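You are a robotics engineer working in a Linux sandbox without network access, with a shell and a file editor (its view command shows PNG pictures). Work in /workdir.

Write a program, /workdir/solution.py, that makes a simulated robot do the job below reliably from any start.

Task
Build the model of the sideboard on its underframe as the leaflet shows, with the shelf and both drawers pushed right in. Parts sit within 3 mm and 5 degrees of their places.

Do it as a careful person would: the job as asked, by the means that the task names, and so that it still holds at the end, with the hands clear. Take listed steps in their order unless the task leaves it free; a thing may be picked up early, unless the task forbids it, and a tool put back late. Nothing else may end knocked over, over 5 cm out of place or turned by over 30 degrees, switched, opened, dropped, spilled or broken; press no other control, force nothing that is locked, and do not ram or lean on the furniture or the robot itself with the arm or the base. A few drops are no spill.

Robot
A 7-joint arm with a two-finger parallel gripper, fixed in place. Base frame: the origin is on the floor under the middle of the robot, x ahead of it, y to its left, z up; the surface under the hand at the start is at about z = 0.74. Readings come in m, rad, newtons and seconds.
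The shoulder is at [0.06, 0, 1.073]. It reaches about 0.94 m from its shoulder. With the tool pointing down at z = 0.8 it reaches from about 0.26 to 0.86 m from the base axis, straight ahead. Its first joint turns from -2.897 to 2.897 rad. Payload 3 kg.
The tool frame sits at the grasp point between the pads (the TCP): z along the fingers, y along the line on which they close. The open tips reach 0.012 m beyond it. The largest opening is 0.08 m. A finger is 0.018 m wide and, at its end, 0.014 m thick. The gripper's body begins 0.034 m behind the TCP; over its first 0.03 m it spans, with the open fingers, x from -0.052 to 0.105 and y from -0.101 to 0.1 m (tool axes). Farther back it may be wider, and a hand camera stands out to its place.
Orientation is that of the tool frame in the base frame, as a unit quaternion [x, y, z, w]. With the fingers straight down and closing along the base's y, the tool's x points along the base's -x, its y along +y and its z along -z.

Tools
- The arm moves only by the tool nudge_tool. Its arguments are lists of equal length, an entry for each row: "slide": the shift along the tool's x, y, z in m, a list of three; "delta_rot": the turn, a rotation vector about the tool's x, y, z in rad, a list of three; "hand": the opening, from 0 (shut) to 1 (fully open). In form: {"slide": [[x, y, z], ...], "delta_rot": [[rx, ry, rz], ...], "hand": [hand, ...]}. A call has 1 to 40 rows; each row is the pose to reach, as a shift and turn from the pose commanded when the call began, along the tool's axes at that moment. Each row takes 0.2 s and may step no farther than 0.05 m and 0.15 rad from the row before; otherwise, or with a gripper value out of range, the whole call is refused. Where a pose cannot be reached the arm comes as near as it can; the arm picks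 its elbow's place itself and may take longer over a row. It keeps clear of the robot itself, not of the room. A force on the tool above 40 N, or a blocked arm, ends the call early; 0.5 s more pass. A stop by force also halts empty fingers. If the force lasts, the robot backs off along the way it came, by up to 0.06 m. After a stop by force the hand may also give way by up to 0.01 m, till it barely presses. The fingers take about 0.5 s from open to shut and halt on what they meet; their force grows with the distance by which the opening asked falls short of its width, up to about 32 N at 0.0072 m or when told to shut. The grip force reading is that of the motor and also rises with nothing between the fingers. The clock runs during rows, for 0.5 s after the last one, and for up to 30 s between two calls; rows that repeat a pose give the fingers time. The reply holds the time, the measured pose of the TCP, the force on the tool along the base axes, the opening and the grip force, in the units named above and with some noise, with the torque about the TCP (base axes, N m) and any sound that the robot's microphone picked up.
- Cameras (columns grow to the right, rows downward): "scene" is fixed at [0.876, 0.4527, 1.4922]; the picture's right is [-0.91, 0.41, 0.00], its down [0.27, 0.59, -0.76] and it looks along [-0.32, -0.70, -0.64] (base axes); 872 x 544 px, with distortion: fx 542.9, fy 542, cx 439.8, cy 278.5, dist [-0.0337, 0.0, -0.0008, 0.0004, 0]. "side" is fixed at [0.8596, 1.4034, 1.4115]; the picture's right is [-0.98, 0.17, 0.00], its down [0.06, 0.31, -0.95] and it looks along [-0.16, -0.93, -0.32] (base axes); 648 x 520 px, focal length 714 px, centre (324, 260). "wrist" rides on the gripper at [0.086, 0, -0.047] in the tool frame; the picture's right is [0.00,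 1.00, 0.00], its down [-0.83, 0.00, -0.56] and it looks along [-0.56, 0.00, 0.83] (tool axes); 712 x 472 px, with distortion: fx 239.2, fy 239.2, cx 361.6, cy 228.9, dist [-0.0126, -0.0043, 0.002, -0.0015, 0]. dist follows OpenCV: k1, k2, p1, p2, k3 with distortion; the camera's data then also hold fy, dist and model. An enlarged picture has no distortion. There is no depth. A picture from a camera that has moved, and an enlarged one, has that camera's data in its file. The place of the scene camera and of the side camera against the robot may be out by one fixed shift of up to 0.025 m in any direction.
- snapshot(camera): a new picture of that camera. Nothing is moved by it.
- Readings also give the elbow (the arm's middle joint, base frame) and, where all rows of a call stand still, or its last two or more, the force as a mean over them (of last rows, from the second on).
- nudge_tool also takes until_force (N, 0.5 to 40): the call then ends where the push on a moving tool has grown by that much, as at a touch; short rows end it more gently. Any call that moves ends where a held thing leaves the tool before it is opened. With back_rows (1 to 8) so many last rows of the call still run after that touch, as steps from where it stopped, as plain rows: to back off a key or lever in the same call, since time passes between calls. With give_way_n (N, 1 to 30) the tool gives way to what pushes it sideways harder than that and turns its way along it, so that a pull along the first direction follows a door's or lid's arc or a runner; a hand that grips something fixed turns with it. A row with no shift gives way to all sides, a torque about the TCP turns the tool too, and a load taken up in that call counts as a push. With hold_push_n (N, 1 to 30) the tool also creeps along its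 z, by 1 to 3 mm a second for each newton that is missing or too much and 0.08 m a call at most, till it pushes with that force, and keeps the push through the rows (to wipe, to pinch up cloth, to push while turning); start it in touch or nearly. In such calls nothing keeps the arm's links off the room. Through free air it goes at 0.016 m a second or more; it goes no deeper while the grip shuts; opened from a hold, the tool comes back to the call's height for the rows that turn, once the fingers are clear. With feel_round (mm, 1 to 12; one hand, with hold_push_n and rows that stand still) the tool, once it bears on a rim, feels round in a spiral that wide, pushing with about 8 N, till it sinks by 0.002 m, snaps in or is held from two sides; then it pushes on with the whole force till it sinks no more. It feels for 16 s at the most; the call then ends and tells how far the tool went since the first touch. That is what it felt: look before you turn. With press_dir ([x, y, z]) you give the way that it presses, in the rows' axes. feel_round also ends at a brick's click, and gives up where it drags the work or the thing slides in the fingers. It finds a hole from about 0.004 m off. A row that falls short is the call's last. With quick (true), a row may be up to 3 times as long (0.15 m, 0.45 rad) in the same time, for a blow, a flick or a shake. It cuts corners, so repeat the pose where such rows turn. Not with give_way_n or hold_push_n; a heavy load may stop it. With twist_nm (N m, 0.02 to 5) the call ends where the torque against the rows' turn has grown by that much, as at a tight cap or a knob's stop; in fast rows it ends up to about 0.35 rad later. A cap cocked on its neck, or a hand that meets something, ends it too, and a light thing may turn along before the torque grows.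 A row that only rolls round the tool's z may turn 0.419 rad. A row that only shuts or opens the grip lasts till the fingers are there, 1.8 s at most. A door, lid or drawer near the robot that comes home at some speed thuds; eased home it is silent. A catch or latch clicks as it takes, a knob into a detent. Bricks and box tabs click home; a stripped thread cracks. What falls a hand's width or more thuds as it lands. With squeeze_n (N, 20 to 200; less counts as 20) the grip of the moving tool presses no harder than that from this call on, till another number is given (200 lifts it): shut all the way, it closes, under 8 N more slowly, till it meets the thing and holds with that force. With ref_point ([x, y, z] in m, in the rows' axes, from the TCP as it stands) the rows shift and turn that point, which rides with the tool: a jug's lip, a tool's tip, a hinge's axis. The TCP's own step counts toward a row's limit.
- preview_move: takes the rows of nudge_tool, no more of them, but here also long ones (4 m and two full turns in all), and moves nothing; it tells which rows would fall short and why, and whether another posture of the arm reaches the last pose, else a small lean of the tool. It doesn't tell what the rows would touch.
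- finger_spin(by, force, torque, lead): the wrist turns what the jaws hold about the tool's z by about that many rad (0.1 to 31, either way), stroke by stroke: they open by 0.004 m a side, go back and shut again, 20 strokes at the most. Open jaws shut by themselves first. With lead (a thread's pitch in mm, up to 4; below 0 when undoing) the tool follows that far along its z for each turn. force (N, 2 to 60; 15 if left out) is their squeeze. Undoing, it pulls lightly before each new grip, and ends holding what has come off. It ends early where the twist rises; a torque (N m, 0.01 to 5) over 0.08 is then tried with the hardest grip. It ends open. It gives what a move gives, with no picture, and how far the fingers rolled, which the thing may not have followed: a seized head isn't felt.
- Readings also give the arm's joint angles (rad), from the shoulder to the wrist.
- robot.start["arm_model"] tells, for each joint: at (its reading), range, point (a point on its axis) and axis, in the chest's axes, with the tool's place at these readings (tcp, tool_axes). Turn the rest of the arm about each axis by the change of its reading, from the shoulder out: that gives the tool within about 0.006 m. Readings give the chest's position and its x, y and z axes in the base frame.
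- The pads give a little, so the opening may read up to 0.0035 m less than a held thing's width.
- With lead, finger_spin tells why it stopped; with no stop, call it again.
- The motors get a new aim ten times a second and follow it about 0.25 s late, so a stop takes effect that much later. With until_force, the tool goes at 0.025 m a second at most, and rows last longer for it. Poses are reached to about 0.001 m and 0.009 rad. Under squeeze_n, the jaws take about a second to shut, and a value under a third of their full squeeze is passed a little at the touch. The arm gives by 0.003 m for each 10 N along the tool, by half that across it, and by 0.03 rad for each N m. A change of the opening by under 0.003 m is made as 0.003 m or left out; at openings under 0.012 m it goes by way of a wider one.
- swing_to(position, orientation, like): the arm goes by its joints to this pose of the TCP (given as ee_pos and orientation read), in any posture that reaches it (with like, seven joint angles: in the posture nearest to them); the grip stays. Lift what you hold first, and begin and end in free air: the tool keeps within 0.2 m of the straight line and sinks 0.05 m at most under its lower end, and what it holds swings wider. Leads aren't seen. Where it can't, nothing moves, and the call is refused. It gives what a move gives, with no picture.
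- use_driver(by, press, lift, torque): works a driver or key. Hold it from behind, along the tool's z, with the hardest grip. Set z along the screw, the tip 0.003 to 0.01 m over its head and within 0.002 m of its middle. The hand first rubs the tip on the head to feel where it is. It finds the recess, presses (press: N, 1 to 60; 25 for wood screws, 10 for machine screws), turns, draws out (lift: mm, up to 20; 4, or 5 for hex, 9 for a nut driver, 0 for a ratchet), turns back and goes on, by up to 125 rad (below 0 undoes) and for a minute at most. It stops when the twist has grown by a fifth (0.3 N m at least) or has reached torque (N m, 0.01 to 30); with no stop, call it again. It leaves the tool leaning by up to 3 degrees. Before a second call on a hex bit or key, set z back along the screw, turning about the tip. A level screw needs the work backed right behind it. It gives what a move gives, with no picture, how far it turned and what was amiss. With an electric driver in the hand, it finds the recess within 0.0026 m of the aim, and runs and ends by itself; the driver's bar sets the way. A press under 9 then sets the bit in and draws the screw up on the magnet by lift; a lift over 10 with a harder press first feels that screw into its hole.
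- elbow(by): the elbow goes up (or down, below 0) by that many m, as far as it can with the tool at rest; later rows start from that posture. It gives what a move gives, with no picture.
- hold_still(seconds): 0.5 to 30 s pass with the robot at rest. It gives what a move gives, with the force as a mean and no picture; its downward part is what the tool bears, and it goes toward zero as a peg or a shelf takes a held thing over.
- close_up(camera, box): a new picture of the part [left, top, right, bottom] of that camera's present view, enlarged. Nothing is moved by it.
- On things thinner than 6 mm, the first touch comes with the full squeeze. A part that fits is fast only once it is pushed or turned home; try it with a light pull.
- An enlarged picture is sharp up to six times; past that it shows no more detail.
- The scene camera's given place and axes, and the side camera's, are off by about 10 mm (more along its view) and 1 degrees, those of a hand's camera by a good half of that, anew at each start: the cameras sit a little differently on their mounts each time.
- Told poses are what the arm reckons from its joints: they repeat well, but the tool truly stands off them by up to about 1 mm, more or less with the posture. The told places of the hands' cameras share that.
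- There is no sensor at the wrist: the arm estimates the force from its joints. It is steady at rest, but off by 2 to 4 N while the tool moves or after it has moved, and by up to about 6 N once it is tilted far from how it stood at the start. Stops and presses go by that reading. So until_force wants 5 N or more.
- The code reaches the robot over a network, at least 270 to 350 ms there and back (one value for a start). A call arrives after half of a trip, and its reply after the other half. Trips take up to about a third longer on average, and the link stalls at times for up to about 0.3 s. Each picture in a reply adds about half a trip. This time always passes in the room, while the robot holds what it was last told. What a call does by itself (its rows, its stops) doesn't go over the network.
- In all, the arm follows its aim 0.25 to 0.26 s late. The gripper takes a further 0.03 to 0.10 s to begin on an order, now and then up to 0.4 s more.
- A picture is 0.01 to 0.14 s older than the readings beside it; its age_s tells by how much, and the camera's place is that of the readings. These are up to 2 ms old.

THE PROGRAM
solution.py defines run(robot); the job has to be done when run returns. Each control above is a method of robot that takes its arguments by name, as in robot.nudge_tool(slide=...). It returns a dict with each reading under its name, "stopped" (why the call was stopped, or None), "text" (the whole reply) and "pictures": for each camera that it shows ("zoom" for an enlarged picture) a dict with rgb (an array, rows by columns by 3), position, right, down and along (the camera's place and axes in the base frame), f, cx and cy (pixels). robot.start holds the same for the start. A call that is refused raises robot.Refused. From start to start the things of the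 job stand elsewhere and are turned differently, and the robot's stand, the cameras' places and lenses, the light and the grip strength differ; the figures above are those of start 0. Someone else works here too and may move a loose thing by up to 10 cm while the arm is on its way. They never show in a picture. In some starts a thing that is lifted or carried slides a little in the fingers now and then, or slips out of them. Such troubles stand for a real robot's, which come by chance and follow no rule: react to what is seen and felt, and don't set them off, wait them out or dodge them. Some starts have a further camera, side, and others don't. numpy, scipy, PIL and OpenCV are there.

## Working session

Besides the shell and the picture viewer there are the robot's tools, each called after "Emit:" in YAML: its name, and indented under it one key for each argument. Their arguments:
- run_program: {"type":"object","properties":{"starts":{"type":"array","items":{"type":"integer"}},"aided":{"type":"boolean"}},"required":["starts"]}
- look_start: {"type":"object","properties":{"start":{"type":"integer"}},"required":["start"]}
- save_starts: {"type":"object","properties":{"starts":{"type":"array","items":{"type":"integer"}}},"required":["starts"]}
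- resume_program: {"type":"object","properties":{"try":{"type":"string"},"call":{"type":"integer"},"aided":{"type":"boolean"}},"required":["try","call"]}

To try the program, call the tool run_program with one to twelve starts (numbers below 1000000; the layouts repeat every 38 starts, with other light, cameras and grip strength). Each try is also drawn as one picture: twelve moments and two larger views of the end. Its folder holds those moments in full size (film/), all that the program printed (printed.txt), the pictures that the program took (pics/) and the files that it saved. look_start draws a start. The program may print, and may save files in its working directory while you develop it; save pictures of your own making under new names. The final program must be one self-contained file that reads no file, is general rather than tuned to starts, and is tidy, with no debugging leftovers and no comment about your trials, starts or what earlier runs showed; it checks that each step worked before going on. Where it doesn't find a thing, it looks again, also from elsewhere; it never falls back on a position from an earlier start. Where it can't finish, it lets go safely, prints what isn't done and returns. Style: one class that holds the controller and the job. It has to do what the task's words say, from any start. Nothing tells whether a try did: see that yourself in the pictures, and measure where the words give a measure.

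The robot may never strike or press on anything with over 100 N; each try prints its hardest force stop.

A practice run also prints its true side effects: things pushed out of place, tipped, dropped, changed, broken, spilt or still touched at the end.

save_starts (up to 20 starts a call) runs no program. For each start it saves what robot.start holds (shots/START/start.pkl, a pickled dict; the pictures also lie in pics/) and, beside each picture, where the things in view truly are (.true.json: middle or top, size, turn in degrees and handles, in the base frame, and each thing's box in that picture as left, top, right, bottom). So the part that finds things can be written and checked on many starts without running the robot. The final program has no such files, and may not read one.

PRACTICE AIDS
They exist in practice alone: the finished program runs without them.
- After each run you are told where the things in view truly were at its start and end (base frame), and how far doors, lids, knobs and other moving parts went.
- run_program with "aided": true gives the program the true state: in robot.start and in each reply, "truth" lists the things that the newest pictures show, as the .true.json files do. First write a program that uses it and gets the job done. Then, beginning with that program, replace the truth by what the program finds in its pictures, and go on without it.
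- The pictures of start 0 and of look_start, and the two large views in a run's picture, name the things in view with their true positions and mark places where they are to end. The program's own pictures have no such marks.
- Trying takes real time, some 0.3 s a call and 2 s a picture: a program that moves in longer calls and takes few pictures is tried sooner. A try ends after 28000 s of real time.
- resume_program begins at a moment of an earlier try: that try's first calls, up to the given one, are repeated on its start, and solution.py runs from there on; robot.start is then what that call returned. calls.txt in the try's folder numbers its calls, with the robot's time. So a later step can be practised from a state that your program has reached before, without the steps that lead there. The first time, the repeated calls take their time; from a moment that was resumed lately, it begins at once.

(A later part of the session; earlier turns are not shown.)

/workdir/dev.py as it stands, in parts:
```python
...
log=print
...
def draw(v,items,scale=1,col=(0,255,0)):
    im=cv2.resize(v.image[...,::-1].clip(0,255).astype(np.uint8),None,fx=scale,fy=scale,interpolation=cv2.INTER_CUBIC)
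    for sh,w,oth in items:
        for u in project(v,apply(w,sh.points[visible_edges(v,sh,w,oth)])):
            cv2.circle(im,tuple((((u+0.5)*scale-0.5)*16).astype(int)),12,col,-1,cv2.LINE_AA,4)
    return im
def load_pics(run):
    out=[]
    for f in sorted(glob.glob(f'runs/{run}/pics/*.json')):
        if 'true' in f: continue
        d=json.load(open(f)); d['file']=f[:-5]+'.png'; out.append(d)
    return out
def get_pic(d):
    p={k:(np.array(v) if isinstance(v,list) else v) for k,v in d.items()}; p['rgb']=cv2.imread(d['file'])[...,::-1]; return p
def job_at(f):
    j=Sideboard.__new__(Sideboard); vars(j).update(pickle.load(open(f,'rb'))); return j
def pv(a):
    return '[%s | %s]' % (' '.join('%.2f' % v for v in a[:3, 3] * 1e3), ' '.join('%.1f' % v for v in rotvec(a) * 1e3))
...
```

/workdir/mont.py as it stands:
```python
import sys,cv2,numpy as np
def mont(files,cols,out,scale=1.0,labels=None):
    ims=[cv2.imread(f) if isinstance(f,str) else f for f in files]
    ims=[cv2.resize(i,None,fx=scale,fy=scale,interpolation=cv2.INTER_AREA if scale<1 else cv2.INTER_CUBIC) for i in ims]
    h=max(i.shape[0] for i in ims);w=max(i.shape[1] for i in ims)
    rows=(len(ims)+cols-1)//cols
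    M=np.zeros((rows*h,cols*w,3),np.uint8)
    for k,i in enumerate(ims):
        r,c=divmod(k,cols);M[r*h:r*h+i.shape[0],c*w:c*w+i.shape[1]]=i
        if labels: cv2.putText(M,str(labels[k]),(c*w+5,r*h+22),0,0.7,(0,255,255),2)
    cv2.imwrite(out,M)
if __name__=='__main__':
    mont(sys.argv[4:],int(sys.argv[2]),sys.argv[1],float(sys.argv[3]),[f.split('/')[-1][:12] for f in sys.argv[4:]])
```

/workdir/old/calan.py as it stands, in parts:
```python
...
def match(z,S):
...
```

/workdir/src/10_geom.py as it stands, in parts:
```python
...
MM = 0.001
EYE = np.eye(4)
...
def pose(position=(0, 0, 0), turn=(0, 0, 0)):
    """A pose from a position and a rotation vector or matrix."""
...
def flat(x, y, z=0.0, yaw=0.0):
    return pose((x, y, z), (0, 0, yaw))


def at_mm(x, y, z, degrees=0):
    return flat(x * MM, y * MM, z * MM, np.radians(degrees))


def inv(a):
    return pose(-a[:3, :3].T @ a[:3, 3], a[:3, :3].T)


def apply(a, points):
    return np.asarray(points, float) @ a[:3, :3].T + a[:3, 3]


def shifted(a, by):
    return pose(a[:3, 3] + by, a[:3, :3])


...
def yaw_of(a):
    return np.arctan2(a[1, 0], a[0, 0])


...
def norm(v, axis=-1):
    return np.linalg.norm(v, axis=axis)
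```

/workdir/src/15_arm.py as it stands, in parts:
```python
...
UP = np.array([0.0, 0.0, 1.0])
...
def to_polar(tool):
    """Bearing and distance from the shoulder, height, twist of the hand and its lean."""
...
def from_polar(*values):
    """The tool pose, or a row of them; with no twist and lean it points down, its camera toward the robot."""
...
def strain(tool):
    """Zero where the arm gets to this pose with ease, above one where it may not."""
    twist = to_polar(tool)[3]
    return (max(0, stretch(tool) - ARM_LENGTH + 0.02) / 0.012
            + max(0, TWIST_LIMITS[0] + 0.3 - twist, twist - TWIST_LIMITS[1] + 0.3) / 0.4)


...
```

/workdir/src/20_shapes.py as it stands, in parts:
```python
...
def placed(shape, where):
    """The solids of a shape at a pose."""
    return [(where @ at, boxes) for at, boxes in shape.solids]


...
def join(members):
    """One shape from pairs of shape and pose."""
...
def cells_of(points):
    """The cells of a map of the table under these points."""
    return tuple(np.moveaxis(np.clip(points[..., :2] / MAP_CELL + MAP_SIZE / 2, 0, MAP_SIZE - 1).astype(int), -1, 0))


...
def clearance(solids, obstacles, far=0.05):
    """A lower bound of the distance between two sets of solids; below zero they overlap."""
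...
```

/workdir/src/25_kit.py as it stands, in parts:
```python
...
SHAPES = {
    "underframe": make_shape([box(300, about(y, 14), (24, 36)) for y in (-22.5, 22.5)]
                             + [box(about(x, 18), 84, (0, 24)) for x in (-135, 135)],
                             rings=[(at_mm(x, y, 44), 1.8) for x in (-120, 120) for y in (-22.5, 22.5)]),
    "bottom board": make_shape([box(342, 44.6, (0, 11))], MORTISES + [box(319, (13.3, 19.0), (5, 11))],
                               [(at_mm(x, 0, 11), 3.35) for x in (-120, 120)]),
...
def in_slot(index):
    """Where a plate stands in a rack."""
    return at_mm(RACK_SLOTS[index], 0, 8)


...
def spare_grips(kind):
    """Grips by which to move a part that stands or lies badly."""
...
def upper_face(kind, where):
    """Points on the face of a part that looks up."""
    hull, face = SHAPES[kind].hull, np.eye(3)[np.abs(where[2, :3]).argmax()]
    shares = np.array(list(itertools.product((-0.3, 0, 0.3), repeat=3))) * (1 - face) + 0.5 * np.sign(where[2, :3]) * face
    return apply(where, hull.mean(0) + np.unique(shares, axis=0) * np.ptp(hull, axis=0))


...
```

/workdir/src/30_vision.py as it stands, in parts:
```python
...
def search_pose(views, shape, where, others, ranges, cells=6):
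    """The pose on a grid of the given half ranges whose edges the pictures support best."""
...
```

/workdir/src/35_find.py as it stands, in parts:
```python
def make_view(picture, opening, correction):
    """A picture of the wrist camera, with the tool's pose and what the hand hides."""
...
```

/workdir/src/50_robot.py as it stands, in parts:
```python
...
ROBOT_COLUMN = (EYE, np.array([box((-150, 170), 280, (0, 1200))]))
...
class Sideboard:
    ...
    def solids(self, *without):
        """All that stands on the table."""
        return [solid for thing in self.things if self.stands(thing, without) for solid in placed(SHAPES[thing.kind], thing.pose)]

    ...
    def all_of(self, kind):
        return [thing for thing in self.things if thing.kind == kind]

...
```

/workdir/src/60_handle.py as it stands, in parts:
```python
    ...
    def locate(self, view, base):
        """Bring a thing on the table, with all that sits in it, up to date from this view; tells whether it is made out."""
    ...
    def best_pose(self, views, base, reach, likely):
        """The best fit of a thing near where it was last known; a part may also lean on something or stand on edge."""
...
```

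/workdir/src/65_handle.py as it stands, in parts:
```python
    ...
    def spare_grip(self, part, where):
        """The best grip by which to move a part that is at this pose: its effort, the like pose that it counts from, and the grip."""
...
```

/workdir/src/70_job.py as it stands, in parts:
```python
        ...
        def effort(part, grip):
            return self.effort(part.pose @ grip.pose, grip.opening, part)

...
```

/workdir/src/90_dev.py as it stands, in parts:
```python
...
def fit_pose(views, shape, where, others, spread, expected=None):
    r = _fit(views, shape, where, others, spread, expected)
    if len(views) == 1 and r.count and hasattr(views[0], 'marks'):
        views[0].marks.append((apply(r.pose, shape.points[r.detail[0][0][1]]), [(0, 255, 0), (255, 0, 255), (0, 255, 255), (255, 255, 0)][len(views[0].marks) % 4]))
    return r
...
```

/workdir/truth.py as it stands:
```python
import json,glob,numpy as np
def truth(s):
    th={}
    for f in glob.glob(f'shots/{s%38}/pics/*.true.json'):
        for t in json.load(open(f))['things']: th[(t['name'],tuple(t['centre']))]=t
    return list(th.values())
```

```bash
cd /workdir; cat > /tmp/v65b.py <<'E'
import sys; sys.path[:0]=['/workdir','/workdir/x']
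from dev import *
import dev; dev.log=lambda *a:None
import re
def looks(run):
    out=[];fs=[d for d in load_pics(run) if '/000_' not in d['file']]
    for l in open(f'runs/{run}/log.txt'):
        m=re.match(r'\s*(\d+) look',l)
        if m: out.append(int(m.group(1)))
    return dict(zip(out,fs))
L=looks('044_start65')
j=job_at('runs/044_start65/ck0301.pkl')
part=[p for p in j.all_of('wide panel') if p.base is not j.model][0]; rack=part.base
v=make_view(get_pic(L[323]),0.014,j.correction)
part.seat=in_slot(2); part.pose=rack.pose@part.seat
print(j.locate(v,rack))
sh=SHAPES['wide panel']; oth=j.solids(part)
side=pose((0,0,0.0383),(np.pi/2,0,0))@pose((0,0,-0.047))
res=[]
for name,rest in (('up',EYE),('side',side)):
  for y in np.arange(-40,41,10):
    w=rack.pose@part.seat@at_mm(0,y,0)@rest
    w=search_pose([v],sh,w,oth,np.array([1*MM,6*MM,0,0,0.03,0]) if name=='up' else np.array([1*MM,0,6*MM,0,0,0.03]))
    f=fit_pose([v],sh,w,oth,np.array([1,2,2,2,20,20])*MM)
    print(name,y,'%.2f w%.0f'%(f.support,f.worth),pv(inv(rack.pose@part.seat)@f.pose@inv(rest)))
    res.append(f)
b=max(res,key=lambda f:f.worth)
ims=[draw(v,[(sh,b.pose,oth)])]
# holds
grip=[g for g in spare_grips('wide panel') if abs(g.pose[1,3]-0.0293)<1e-4 and g.toll]
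for g in grip: print(pv(g.pose))
g=[g for g in grip if pv(g.pose).startswith('[0.00 29.30 85.00 | 1760')][0]
v=make_view(get_pic(L[311]),0.0042,j.correction); v.hand=v.hand[:1]
res=[]
for turn in np.arange(-0.9,0.91,0.15):
    h=pose((0,0.0021,0),(0,turn,0))@inv(g.pose)
    ih=join([(sh,h)]); ih.weight*=1+4*np.abs(ih.along[:,1])
    w=v.tool
    for share in (1,.4): w=search_pose([v],ih,w,oth,np.array([5*MM,0,5*MM,0,0.08,0])*share,7)
    f=fit_pose([v],ih,w,oth,np.array([2*MM,.3*MM,2*MM,.0015,.03,.0015]))
    print('%.2f'%turn,'%.2f w%.0f'%(f.support,f.worth),pv(inv(v.tool)@f.pose)); res.append((f.worth,f.pose@h))
ims.append(draw(v,[(sh,max(res,key=lambda r:r[0])[1],oth)],1))
cv2.imwrite('/tmp/a.png',np.hstack([cv2.resize(i,(712,472)) for i in ims]))
E
python3 /tmp/v65b.py
```

```text
True
up -40 0.54 w97 [0.17 -43.03 -0.12 | -0.0 1.5 7.6]
up -30 0.54 w161 [-0.37 -24.38 -0.77 | 0.1 2.2 -3.3]
up -20 0.52 w181 [-0.57 -18.52 -0.74 | 0.0 2.8 -7.4]
up -10 0.43 w253 [-0.31 -0.75 -1.25 | -0.2 1.9 -1.4]
up 0 0.42 w314 [-0.27 6.51 -0.92 | -0.3 1.0 -2.2]
up 10 0.39 w351 [-0.36 14.78 -0.49 | -0.1 2.1 -2.1]
up 20 0.39 w351 [-0.36 14.78 -0.49 | -0.1 2.1 -2.1]
up 30 0.52 w647 [0.13 33.81 0.13 | -0.2 -2.9 -0.5]
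up 40 0.52 w647 [0.13 33.81 0.13 | -0.2 -2.9 -0.5]
side -40 0.54 w150 [-0.17 -32.72 0.62 | -0.0 5.7 3.4]
side -30 0.51 w179 [-0.16 -26.44 1.25 | -0.1 6.0 5.1]
side -20 0.46 w172 [-0.19 -12.42 1.59 | -0.1 4.0 4.1]
side -10 0.37 w145 [-0.27 -8.89 1.85 | -0.1 4.9 2.6]
side 0 0.34 w216 [-0.32 -2.69 3.17 | -0.2 5.6 -2.6]
side 10 0.35 w211 [-0.48 6.79 3.18 | -0.1 8.6 -5.2]
side 20 0.42 w287 [0.07 24.93 -2.41 | -0.7 -1.2 3.5]
side 30 0.43 w280 [0.09 27.53 0.46 | 0.1 -1.5 3.5]
side 40 0.68 w339 [-0.38 43.41 3.83 | -0.2 5.9 4.3]
[0.00 29.30 85.00 | 1760.0 -1760.0 729.0]
[0.00 29.30 85.00 | 1760.0 1760.0 -729.0]
-0.90 0.56 w154 [2.53 -0.27 1.88 | 0.8 95.1 -0.4]
-0.75 0.63 w183 [3.09 -0.23 1.30 | 1.0 39.0 -0.6]
-0.60 0.66 w231 [5.04 -0.35 3.00 | 0.6 99.5 -0.2]
-0.45 0.63 w218 [0.27 -0.31 2.66 | 0.6 58.3 -0.3]
-0.30 0.80 w205 [-1.83 -0.24 -0.52 | 0.4 2.4 -0.3]
-0.15 0.84 w211 [-5.41 -0.22 1.97 | 0.6 -77.1 -0.4]
0.00 0.50 w165 [-5.33 -0.16 3.22 | 0.2 -71.0 -0.3]
0.15 0.42 w124 [-4.25 -0.01 3.87 | 0.1 -24.8 -0.2]
0.30 0.41 w108 [-4.94 0.11 4.82 | 0.1 -13.1 -0.1]
0.45 0.36 w49 [-4.64 0.28 4.82 | 0.1 -90.5 0.0]
0.60 0.27 w20 [-7.55 0.49 4.59 | -0.0 -13.6 0.6]
0.75 0.29 w24 [-6.74 0.50 5.80 | 0.1 -118.0 0.5]
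0.90 0.37 w62 [3.94 1.03 4.77 | 0.5 70.4 2.1]
```

```bash
cd /workdir; sed -n 1,60p src/30_vision.py; ls runs/044_start65/seek*; cat > /tmp/v65c.py <<'E'
import sys; sys.path[:0]=['/workdir','/workdir/x']
from dev import *
import dev; dev.log=lambda *a:None
ims=[]
for n in (342,353,364,370):
    j=job_at('runs/044_start65/ck0334.pkl')
    views,things,k,likely,table=pickle.load(open(f'runs/044_start65/seek{n:04d}.pkl','rb'))
    j.things=things; j.model=j.all_of('underframe')[0]; j.held=None; part=things[k]
    t=time.time(); f=j.best_pose(views,part,0.16 if n<370 else 0.3,likely)
    print(n,'%.2f w%.0f'%(f.support,f.worth),pv(inv(j.model.pose)@f.pose),'from',pv(inv(j.model.pose)@part.pose),time.time()-t)
    if n<360:
        ims.append(np.hstack([draw(v,[(SHAPES[part.kind],f.pose,j.solids(part))]) for v in views[:3]]))
cv2.imwrite('/tmp/a.png',np.vstack(ims))
E
python3 /tmp/v65c.py
```

```text
# ---------------------------------------------------------------- pictures

EDGE_CONTRAST = 0.07
PIXEL_NOISE = 1.0


def project(view, points):
    """Pixels of base-frame points; points behind the camera land far outside."""
    local = (points - view.pose[:3, 3]) @ view.pose[:3, :3]
    depth = np.maximum(local[..., 2], 1e-3)
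    x, y = local[..., 0] / depth, local[..., 1] / depth
    r2 = x * x + y * y
    k1, k2, p1, p2 = view.dist[:4]
    gain = np.where(r2 < 3.6, 1 + k1 * r2 + k2 * r2 * r2, 50.0)
    u = x * gain + 2 * p1 * x * y + p2 * (r2 + 2 * x * x)
    v = y * gain + p1 * (r2 + 2 * y * y) + 2 * p2 * x * y
    return np.stack([view.fx * u + view.cx, view.fy * v + view.cy], -1)


def in_picture(view, pixels, margin=3):
    rows, cols = view.image.shape[:2]
    inside = (pixels[..., 0] > margin) & (pixels[..., 0] < cols - 1 - margin) & (pixels[..., 1] > margin) & (pixels[..., 1] < rows - 1 - margin)
    return inside if view.ignored is None else inside & (sample(view.ignored, pixels) == 0)


def sample(image, pixels):
    grid = pixels.reshape(len(pixels), -1, 2).astype(np.float32)
    values = cv2.remap(image, grid, None, cv2.INTER_LINEAR, borderMode=cv2.BORDER_REPLICATE)
    return values.reshape(pixels.shape[:-1] + image.shape[2:])


def hidden(eye, points, solids, margin=0.0):
    """Which points do the solids, pairs of pose and boxes, hide from the eye?"""
    result = np.zeros(len(points), bool)
    for where, boxes in solids:
        origin = (eye - where[:3, 3]) @ where[:3, :3]
        rays = (points - eye) @ where[:3, :3]
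        rays[np.abs(rays) < 1e-9] = 1e-9
        grown = boxes + np.array([[-margin], [margin]])
        hull = np.array([[grown[:, 0].min(0), grown[:, 1].max(0)]])
        chosen = np.flatnonzero(~result)
        for group in (hull, grown):
            t = (group[None] - origin) / rays[chosen, None, None]
            enter, leave = t.min(2).max(2), t.max(2).min(2)
            chosen = chosen[((enter < leave) & (enter < 1) & (leave > 0)).any(1)]
        result[chosen] = True
    return result


def visible_edges(view, shape, where, others):
    """The edge points of a shape that this view shows."""
    points = apply(where, shape.points)
    index = np.flatnonzero(in_picture(view, project(view, points)))
    eye = view.pose[:3, 3]
    lifted = apply(where, shape.points[index] + 0.1 * MM * shape.outward[index])
    index = index[~hidden(eye, lifted, placed(shape, where))]
    index = index[~hidden(eye, points[index], view.hand)]
    return index[~hidden(eye, points[index], others, -0.2 * MM)]

runs/044_start65/seek0127.pkl
runs/044_start65/seek0176.pkl
runs/044_start65/seek0342.pkl
runs/044_start65/seek0353.pkl
runs/044_start65/seek0364.pkl
runs/044_start65/seek0370.pkl
342 0.83 w552 [-46.09 44.46 38.85 | -40.0 57.7 1571.2] from [120.95 38.34 134.77 | -3.1 -3.7 1571.5] 20.475613355636597
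353 0.96 w349 [-37.96 27.95 38.68 | 2.7 -16.0 1562.2] from [-59.12 67.18 39.02 | -40.0 57.7 1571.2] 17.628304958343506
364 0.52 w156 [83.70 69.73 2.20 | -1313.9 -1128.0 -1322.8] from [-38.89 101.00 39.24 | 2.7 -16.0 1562.2] 18.16194438934326
370 0.88 w527 [218.52 74.57 2.72 | -2135.9 136.5 2152.2] from [-38.89 101.00 39.24 | 2.7 -16.0 1562.2] 1.6359858512878418
```

View /tmp/a.png

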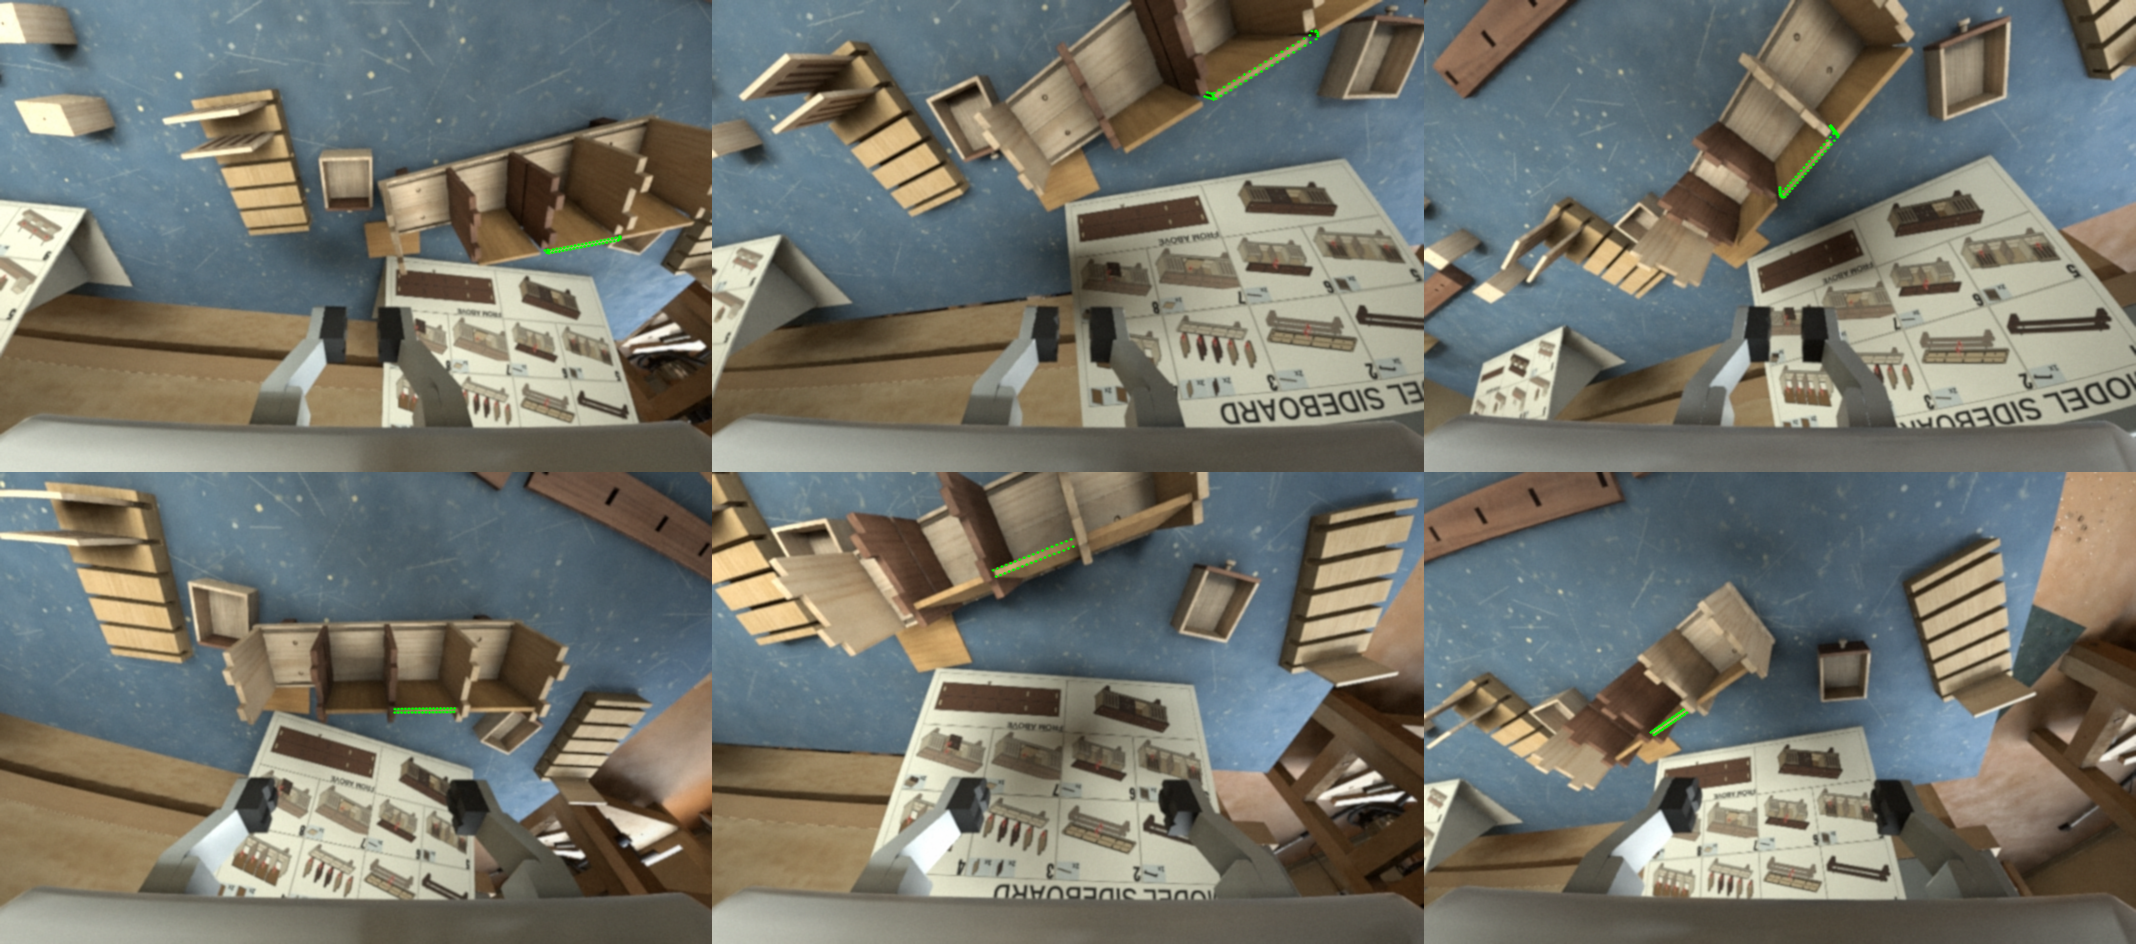

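```bash
cd /workdir; cat src/35_find.py | sed -n 1,120p; grep -n "def clearance" -A22 src/20_shapes.py
```

```text
def make_view(picture, opening, correction):
    """A picture of the wrist camera, with the tool's pose and what the hand hides."""
    axes = np.stack([picture["right"], picture["down"], picture["along"]], 1)
    told = pose(picture["position"], Rotation.from_matrix(axes).as_matrix())
    tool = told @ inv(CAMERA_MOUNT)
    return SimpleNamespace(image=cv2.GaussianBlur(picture["rgb"].astype(np.float32), (0, 0), 0.6),
                           told=told, pose=told @ correction, tool=tool, hand=[(tool, hand_boxes(opening)[:7])],
                           fx=picture["f"], fy=picture.get("fy", picture["f"]), cx=picture["cx"], cy=picture["cy"],
                           dist=np.array(picture.get("dist", np.zeros(5)), float), ignored=None)


def rays_of(view, pixels):
    """Directions in the camera's frame, one unit deep, of these pixels."""
    matrix = np.array([[view.fx, 0, view.cx], [0, view.fy, view.cy], [0, 0, 1]])
    plane = cv2.undistortPointsIter(np.asarray(pixels, float).reshape(-1, 1, 2), matrix, view.dist, None, None, (3, 30, 1e-9))
    return np.c_[plane[:, 0], np.ones(len(plane))]


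def level_grid(middle, reach, cell, height):
    """A square of points at one height; the first index runs along x, the second along y."""
    ticks = np.arange(-reach, reach, cell)
    return np.stack(np.meshgrid(middle[0] + ticks, middle[1] + ticks, [height], indexing="ij"), -1)[:, :, 0].astype(np.float32)


def covered(view, solids, depth):
    """A picture of where these solids are in sight within this depth."""
    rows, cols = view.image.shape[:2]
    coarse = np.stack(np.meshgrid(np.arange(4, cols, 8), np.arange(4, rows, 8)), -1)
    found = hidden(view.pose[:3, 3], apply(view.pose, depth * rays_of(view, coarse)), solids, 2 * MM)
    return cv2.resize(found.reshape(coarse.shape[:2]).astype(np.float32), (cols, rows))


def ignoring(view, shape, printed):
    """The view without the edges of a shape in the base frame, and without the faces of the printed solids."""
    ignored = drawn(view, shape, EYE, visible_edges(view, shape, EYE, []), 2) + (covered(view, printed, 2.0) > 0.1)
    return SimpleNamespace(**{**vars(view), "ignored": ignored})


def top_view(view, grid):
    """The picture as if all that it shows lay on the grid, and where that is in sight."""
    pixels = project(view, grid).astype(np.float32)
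    return sample(view.image, pixels), in_picture(view, pixels) & (sample(covered(view, view.hand, 0.2), pixels) < 0.1)


def brightness(views, points, others):
    """The mean brightness of each row of points, over the views that show them all."""
    found = []
    for view in views:
        pixels = project(view, points)
        if in_picture(view, pixels).all() and not hidden(view.pose[:3, 3], points.reshape(-1, 3), view.hand + others).any():
            found.append(sample(view.image, pixels).mean((1, 2)) / norm(points[0, 0] - view.pose[:3, 3]) ** 4)
    return np.sum(found, 0) if found else np.ones(len(points))


def blueness(colour):
    return np.log((colour[..., 2] + 12) / (colour[..., 0] + 12))


def match_specks(views, middle, height, search):
    """Marks on the table top that several views show: their number, the view's and the pixel."""
    cell, half = 1.25 * MM, 12
    grid = level_grid(middle, 0.55, cell, height)
    steps = int(search / cell)
    tops = [top_view(view, grid) for view in views]
    table = np.percentile(np.concatenate([blueness(image)[seen][::50] for image, seen in tops]), 85)
    maps = []
    for view, (image, seen) in zip(views, tops):
        bare = (blueness(cv2.blur(image, (5, 5))) > table - 0.3).astype(np.uint8)
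        bare = cv2.morphologyEx(bare, cv2.MORPH_CLOSE, np.ones((7, 7)))
        bare &= seen & (norm(grid[..., :2] - view.pose[:2, 3]) < 1.1 * (view.pose[2, 3] - height))
        grey = np.log(image.mean(-1) + 10)
        maps.append((cv2.GaussianBlur(grey, (0, 0), 1) - cv2.GaussianBlur(grey, (0, 0), 4), cv2.erode(bare, np.ones((2 * half + 3,) * 2))))
    border = half + steps + 1
    unused = np.pad(np.ones(np.array(grid.shape[:2]) - 2 * border, np.uint8), border)
    found, number = [], 0
    for marks, bare in maps:
        corners = cv2.goodFeaturesToTrack(marks, 70, 0.05, 14, mask=bare & unused, blockSize=9)
        for j, i in ([] if corners is None else corners[:, 0].astype(int)):
            unused[i - half:i + half, j - half:j + half] = 0
            patch = marks[i - half:i + half + 1, j - half:j + half + 1]
            sightings = []
            for index, (other, other_bare) in enumerate(maps):
                if other_bare[i, j]:
                    window = other[i - half - steps:i + half + steps + 1, j - half - steps:j + half + steps + 1]
                    peak = best_match(cv2.matchTemplate(window, patch, cv2.TM_CCOEFF_NORMED))
                    if peak is not None:
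                        sightings.append((number, index, *project(views[index], grid[i, j] + np.r_[peak - steps, 0] * cell)))
            if len(sightings) > 1:
                found, number = found + sightings, number + 1
    return np.array(found).reshape(-1, 4)


def best_match(scores):
    """Row and column of a clear, round peak, to a fraction of a cell."""
    _, top, _, (j, i) = cv2.minMaxLoc(scores)
    if top < 0.72 or not (0 < i < len(scores) - 1 and 0 < j < len(scores) - 1):
        return None
    s = scores[i - 1:i + 2, j - 1:j + 2]
    mixed = (s[0, 0] + s[2, 2] - s[0, 2] - s[2, 0]) / 4
    curve = np.array([[s[0, 1] - 2 * top + s[2, 1], mixed], [mixed, s[1, 0] - 2 * top + s[1, 2]]])
    if np.linalg.eigvalsh(curve)[1] > -0.03:
        return None
    return (i, j) - np.linalg.solve(curve, [(s[2, 1] - s[0, 1]) / 2, (s[1, 2] - s[1, 0]) / 2])


def calibrate(views, middle):
    """How the wrist camera sits on its mount, the table's height and the number of marks that agree.

    The answer is the one with which all views put each mark of the table top at the same place.
    """
    values = np.r_[np.zeros(6), TABLE_HEIGHT]
    told = np.array([view.told for view in views])
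    agreeing = 0
    for search in (28 * MM, 6 * MM, 3 * MM):
        found = match_specks(views, middle, values[6], search)
        if len(found) < 30:
            break
        mark, index = found[:, :2].T.astype(int)
        rays = rays_of(views[0], found[:, 2:])

125:def clearance(solids, obstacles, far=0.05):
126-    """A lower bound of the distance between two sets of solids; below zero they overlap."""
127-    def unpack(group):
128-        return (np.vstack([apply(at, boxes.mean(1)) for at, boxes in group]),
129-                np.vstack([np.repeat(at[None, :3, :3], len(boxes), 0) for at, boxes in group]).transpose(0, 2, 1),
130-                np.vstack([(boxes[:, 1] - boxes[:, 0]) / 2 for _, boxes in group]))
131-    (middle_a, axes_a, half_a), (middle_b, axes_b, half_b) = unpack(solids), unpack(obstacles)
132-    outside = np.abs(np.einsum("abk,bjk->abj", middle_a[:, None] - middle_b, axes_b)) - half_b
133-    a, b = np.nonzero(norm(np.maximum(outside, 0)) - norm(half_a)[:, None] < far)
134-    crossed = np.cross(axes_a[a, :, None], axes_b[b, None]).reshape(-1, 9, 3)
135-    crossed = np.where(norm(crossed)[..., None] > 1e-3, crossed, UP)
136-    ways = np.hstack([axes_a[a], axes_b[b], crossed / norm(crossed)[..., None]])
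137-    gaps = np.abs(np.einsum("nwk,nk->nw", ways, middle_a[a] - middle_b[b]))
138-    for axes, half in ((axes_a[a], half_a[a]), (axes_b[b], half_b[b])):
139-        gaps -= np.einsum("nwj,nj->nw", np.abs(ways @ axes.transpose(0, 2, 1)), half)
140-    return min(gaps.max(1).min(initial=far), far) if len(a) else far
141-
142-
```

```bash
cd /workdir; nproc; cp -r src old/src_044; cat > /tmp/d65.py <<'E'
import sys; sys.path[:0]=['/workdir','/workdir/x']
from dev import *
import dev; dev.log=lambda *a:None
j=job_at('runs/044_start65/ck0334.pkl')
views,things,k,likely,table=pickle.load(open(f'runs/044_start65/seek0370.pkl','rb'))
j.things=things; j.model=j.all_of('underframe')[0]; j.held=None; part=things[k]
f=j.best_pose(views,part,0.3,likely); part.pose=f.pose
pickle.dump(vars(j),open('/tmp/j65.pkl','wb'))
self=j
middle=apply(part.pose,SHAPES[part.kind].hull.mean(0)); print(apply(inv(j.model.pose),middle)*1e3, to_polar(pose(middle)))
for t in j.things:
    if t.base is None: print(t.kind,pv(inv(j.model.pose)@t.pose))
others=self.solids(part)+[ROBOT_COLUMN]
def room(way): return clearance(placed(SHAPES[part.kind], shifted(part.pose, way)), others, 0.002)
print('room0',room(0*UP), j.ground[cells_of(middle)])
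for a in range(16):
    heading=flat(0,0,0,yaw_of(j.model.pose)+a*np.pi/8)[:3,0]
    free=list(itertools.takewhile(lambda way: room(way) > room(0) - 2 * MM and self.ground[cells_of(middle + way)] > min(0, self.ground[cells_of(middle)] - 0.005), np.outer(np.arange(0.015, 0.3, 0.015), heading)))
    print(a*22.5,[(round(norm(w)*1e3),round(self.spare_grip(part, shifted(part.pose, w))[0],1)) for w in free[::-4]])
res=[]
for tip in upper_face(part.kind, part.pose):
  for twist in np.arange(-6,12)*np.pi/12:
    for lean in (0,-0.45,0.45,-0.75):
      for lx in (0,-.4,.4):
        tool=from_polar(*to_polar(pose(tip + 2 * MM * UP))[:3], twist, lx, lean) @ at_mm(0, 0, -12 - 12 * abs(lean))
        res.append((j.effort(tool,0,part),apply(inv(j.model.pose),tip).round(3),round(twist,2),lx,lean,round(strain(tool),2)))
for r in sorted(res,key=lambda r:r[0])[:12]: print(r)
E
python3 /tmp/d65.py
```

```text
2
[171.98  81.07   3.11] [0.56 0.77 0.74 2.58 0.   0.  ]
top board [20.97 -274.04 -3.32 | 5.6 -10.8 2684.6]
top board [-326.11 -149.20 -1.49 | 5.8 2.2 -306.5]
underframe [0.00 0.00 0.00 | 0.0 0.0 0.0]
upright rack [-388.43 191.93 1.31 | 12.9 -7.5 1489.2]
panel rack [331.43 -97.32 -1.25 | 5.1 -2.0 1398.1]
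wide panel [218.52 74.57 2.72 | -2135.9 136.5 2152.2]
drawer [-221.99 148.82 0.89 | 10.4 3.3 -513.5]
drawer [210.46 -51.89 -1.90 | 0.3 -11.0 2899.4]
leaflet [-5.70 194.21 -0.43 | 10.6 5.9 -399.0]
room0 -0.0020055971162035446 0.0056000003
0.0 []
22.5 []
45.0 []
67.5 []
90.0 []
112.5 []
135.0 []
157.5 [(285, np.float64(14.6)), (225, np.float64(14.7)), (165, np.float64(14.8)), (105, np.float64(14.9)), (45, np.float64(16.2))]
180.0 [(45, np.float64(12.1))]
202.5 [(15, np.float64(11.8))]
225.0 []
247.5 []
270.0 []
292.5 []
315.0 []
337.5 [(90, np.float64(2.6)), (30, np.float64(3.2))]
(np.float64(0.1688348848940062), array([0.15, 0.11, 0.01]), np.float64(0.26), 0, 0, 0.0)
(np.float64(0.43872032545763995), array([0.14, 0.09, 0.01]), np.float64(0.79), -0.4, 0, 0.0)
(np.float64(1.1741968824708913), array([0.14, 0.09, 0.01]), np.float64(0.52), -0.4, 0, 0.0)
(np.float64(1.3090281921539193), array([0.17, 0.08, 0.01]), np.float64(0.26), -0.4, 0, 0.0)
(np.float64(2.4091627071916584), array([0.15, 0.11, 0.01]), np.float64(0.52), 0, 0, 0.0)
(np.float64(3.4130433338658563), array([0.17, 0.08, 0.01]), np.float64(0.52), -0.4, 0, 0.0)
(np.float64(4.136414621373141), array([0.2 , 0.08, 0.01]), np.float64(2.88), 0.4, 0, np.float64(0.58))
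(np.float64(4.226532212546139), array([0.17, 0.06, 0.01]), np.float64(0.52), -0.4, 0, 0.0)
(np.float64(4.308786416859402), array([0.2 , 0.1 , 0.01]), np.float64(0.26), 0.4, 0, np.float64(2.22))
(np.float64(4.349550400408423), array([0.17, 0.1 , 0.01]), np.float64(2.88), 0.4, 0, np.float64(1.15))
(np.float64(4.543483405155863), array([0.14, 0.06, 0.01]), np.float64(0.52), -0.4, 0, 0.0)
(np.float64(4.595180950813632), array([0.15, 0.11, 0.01]), np.float64(0.0), 0, 0, 0.0)
```

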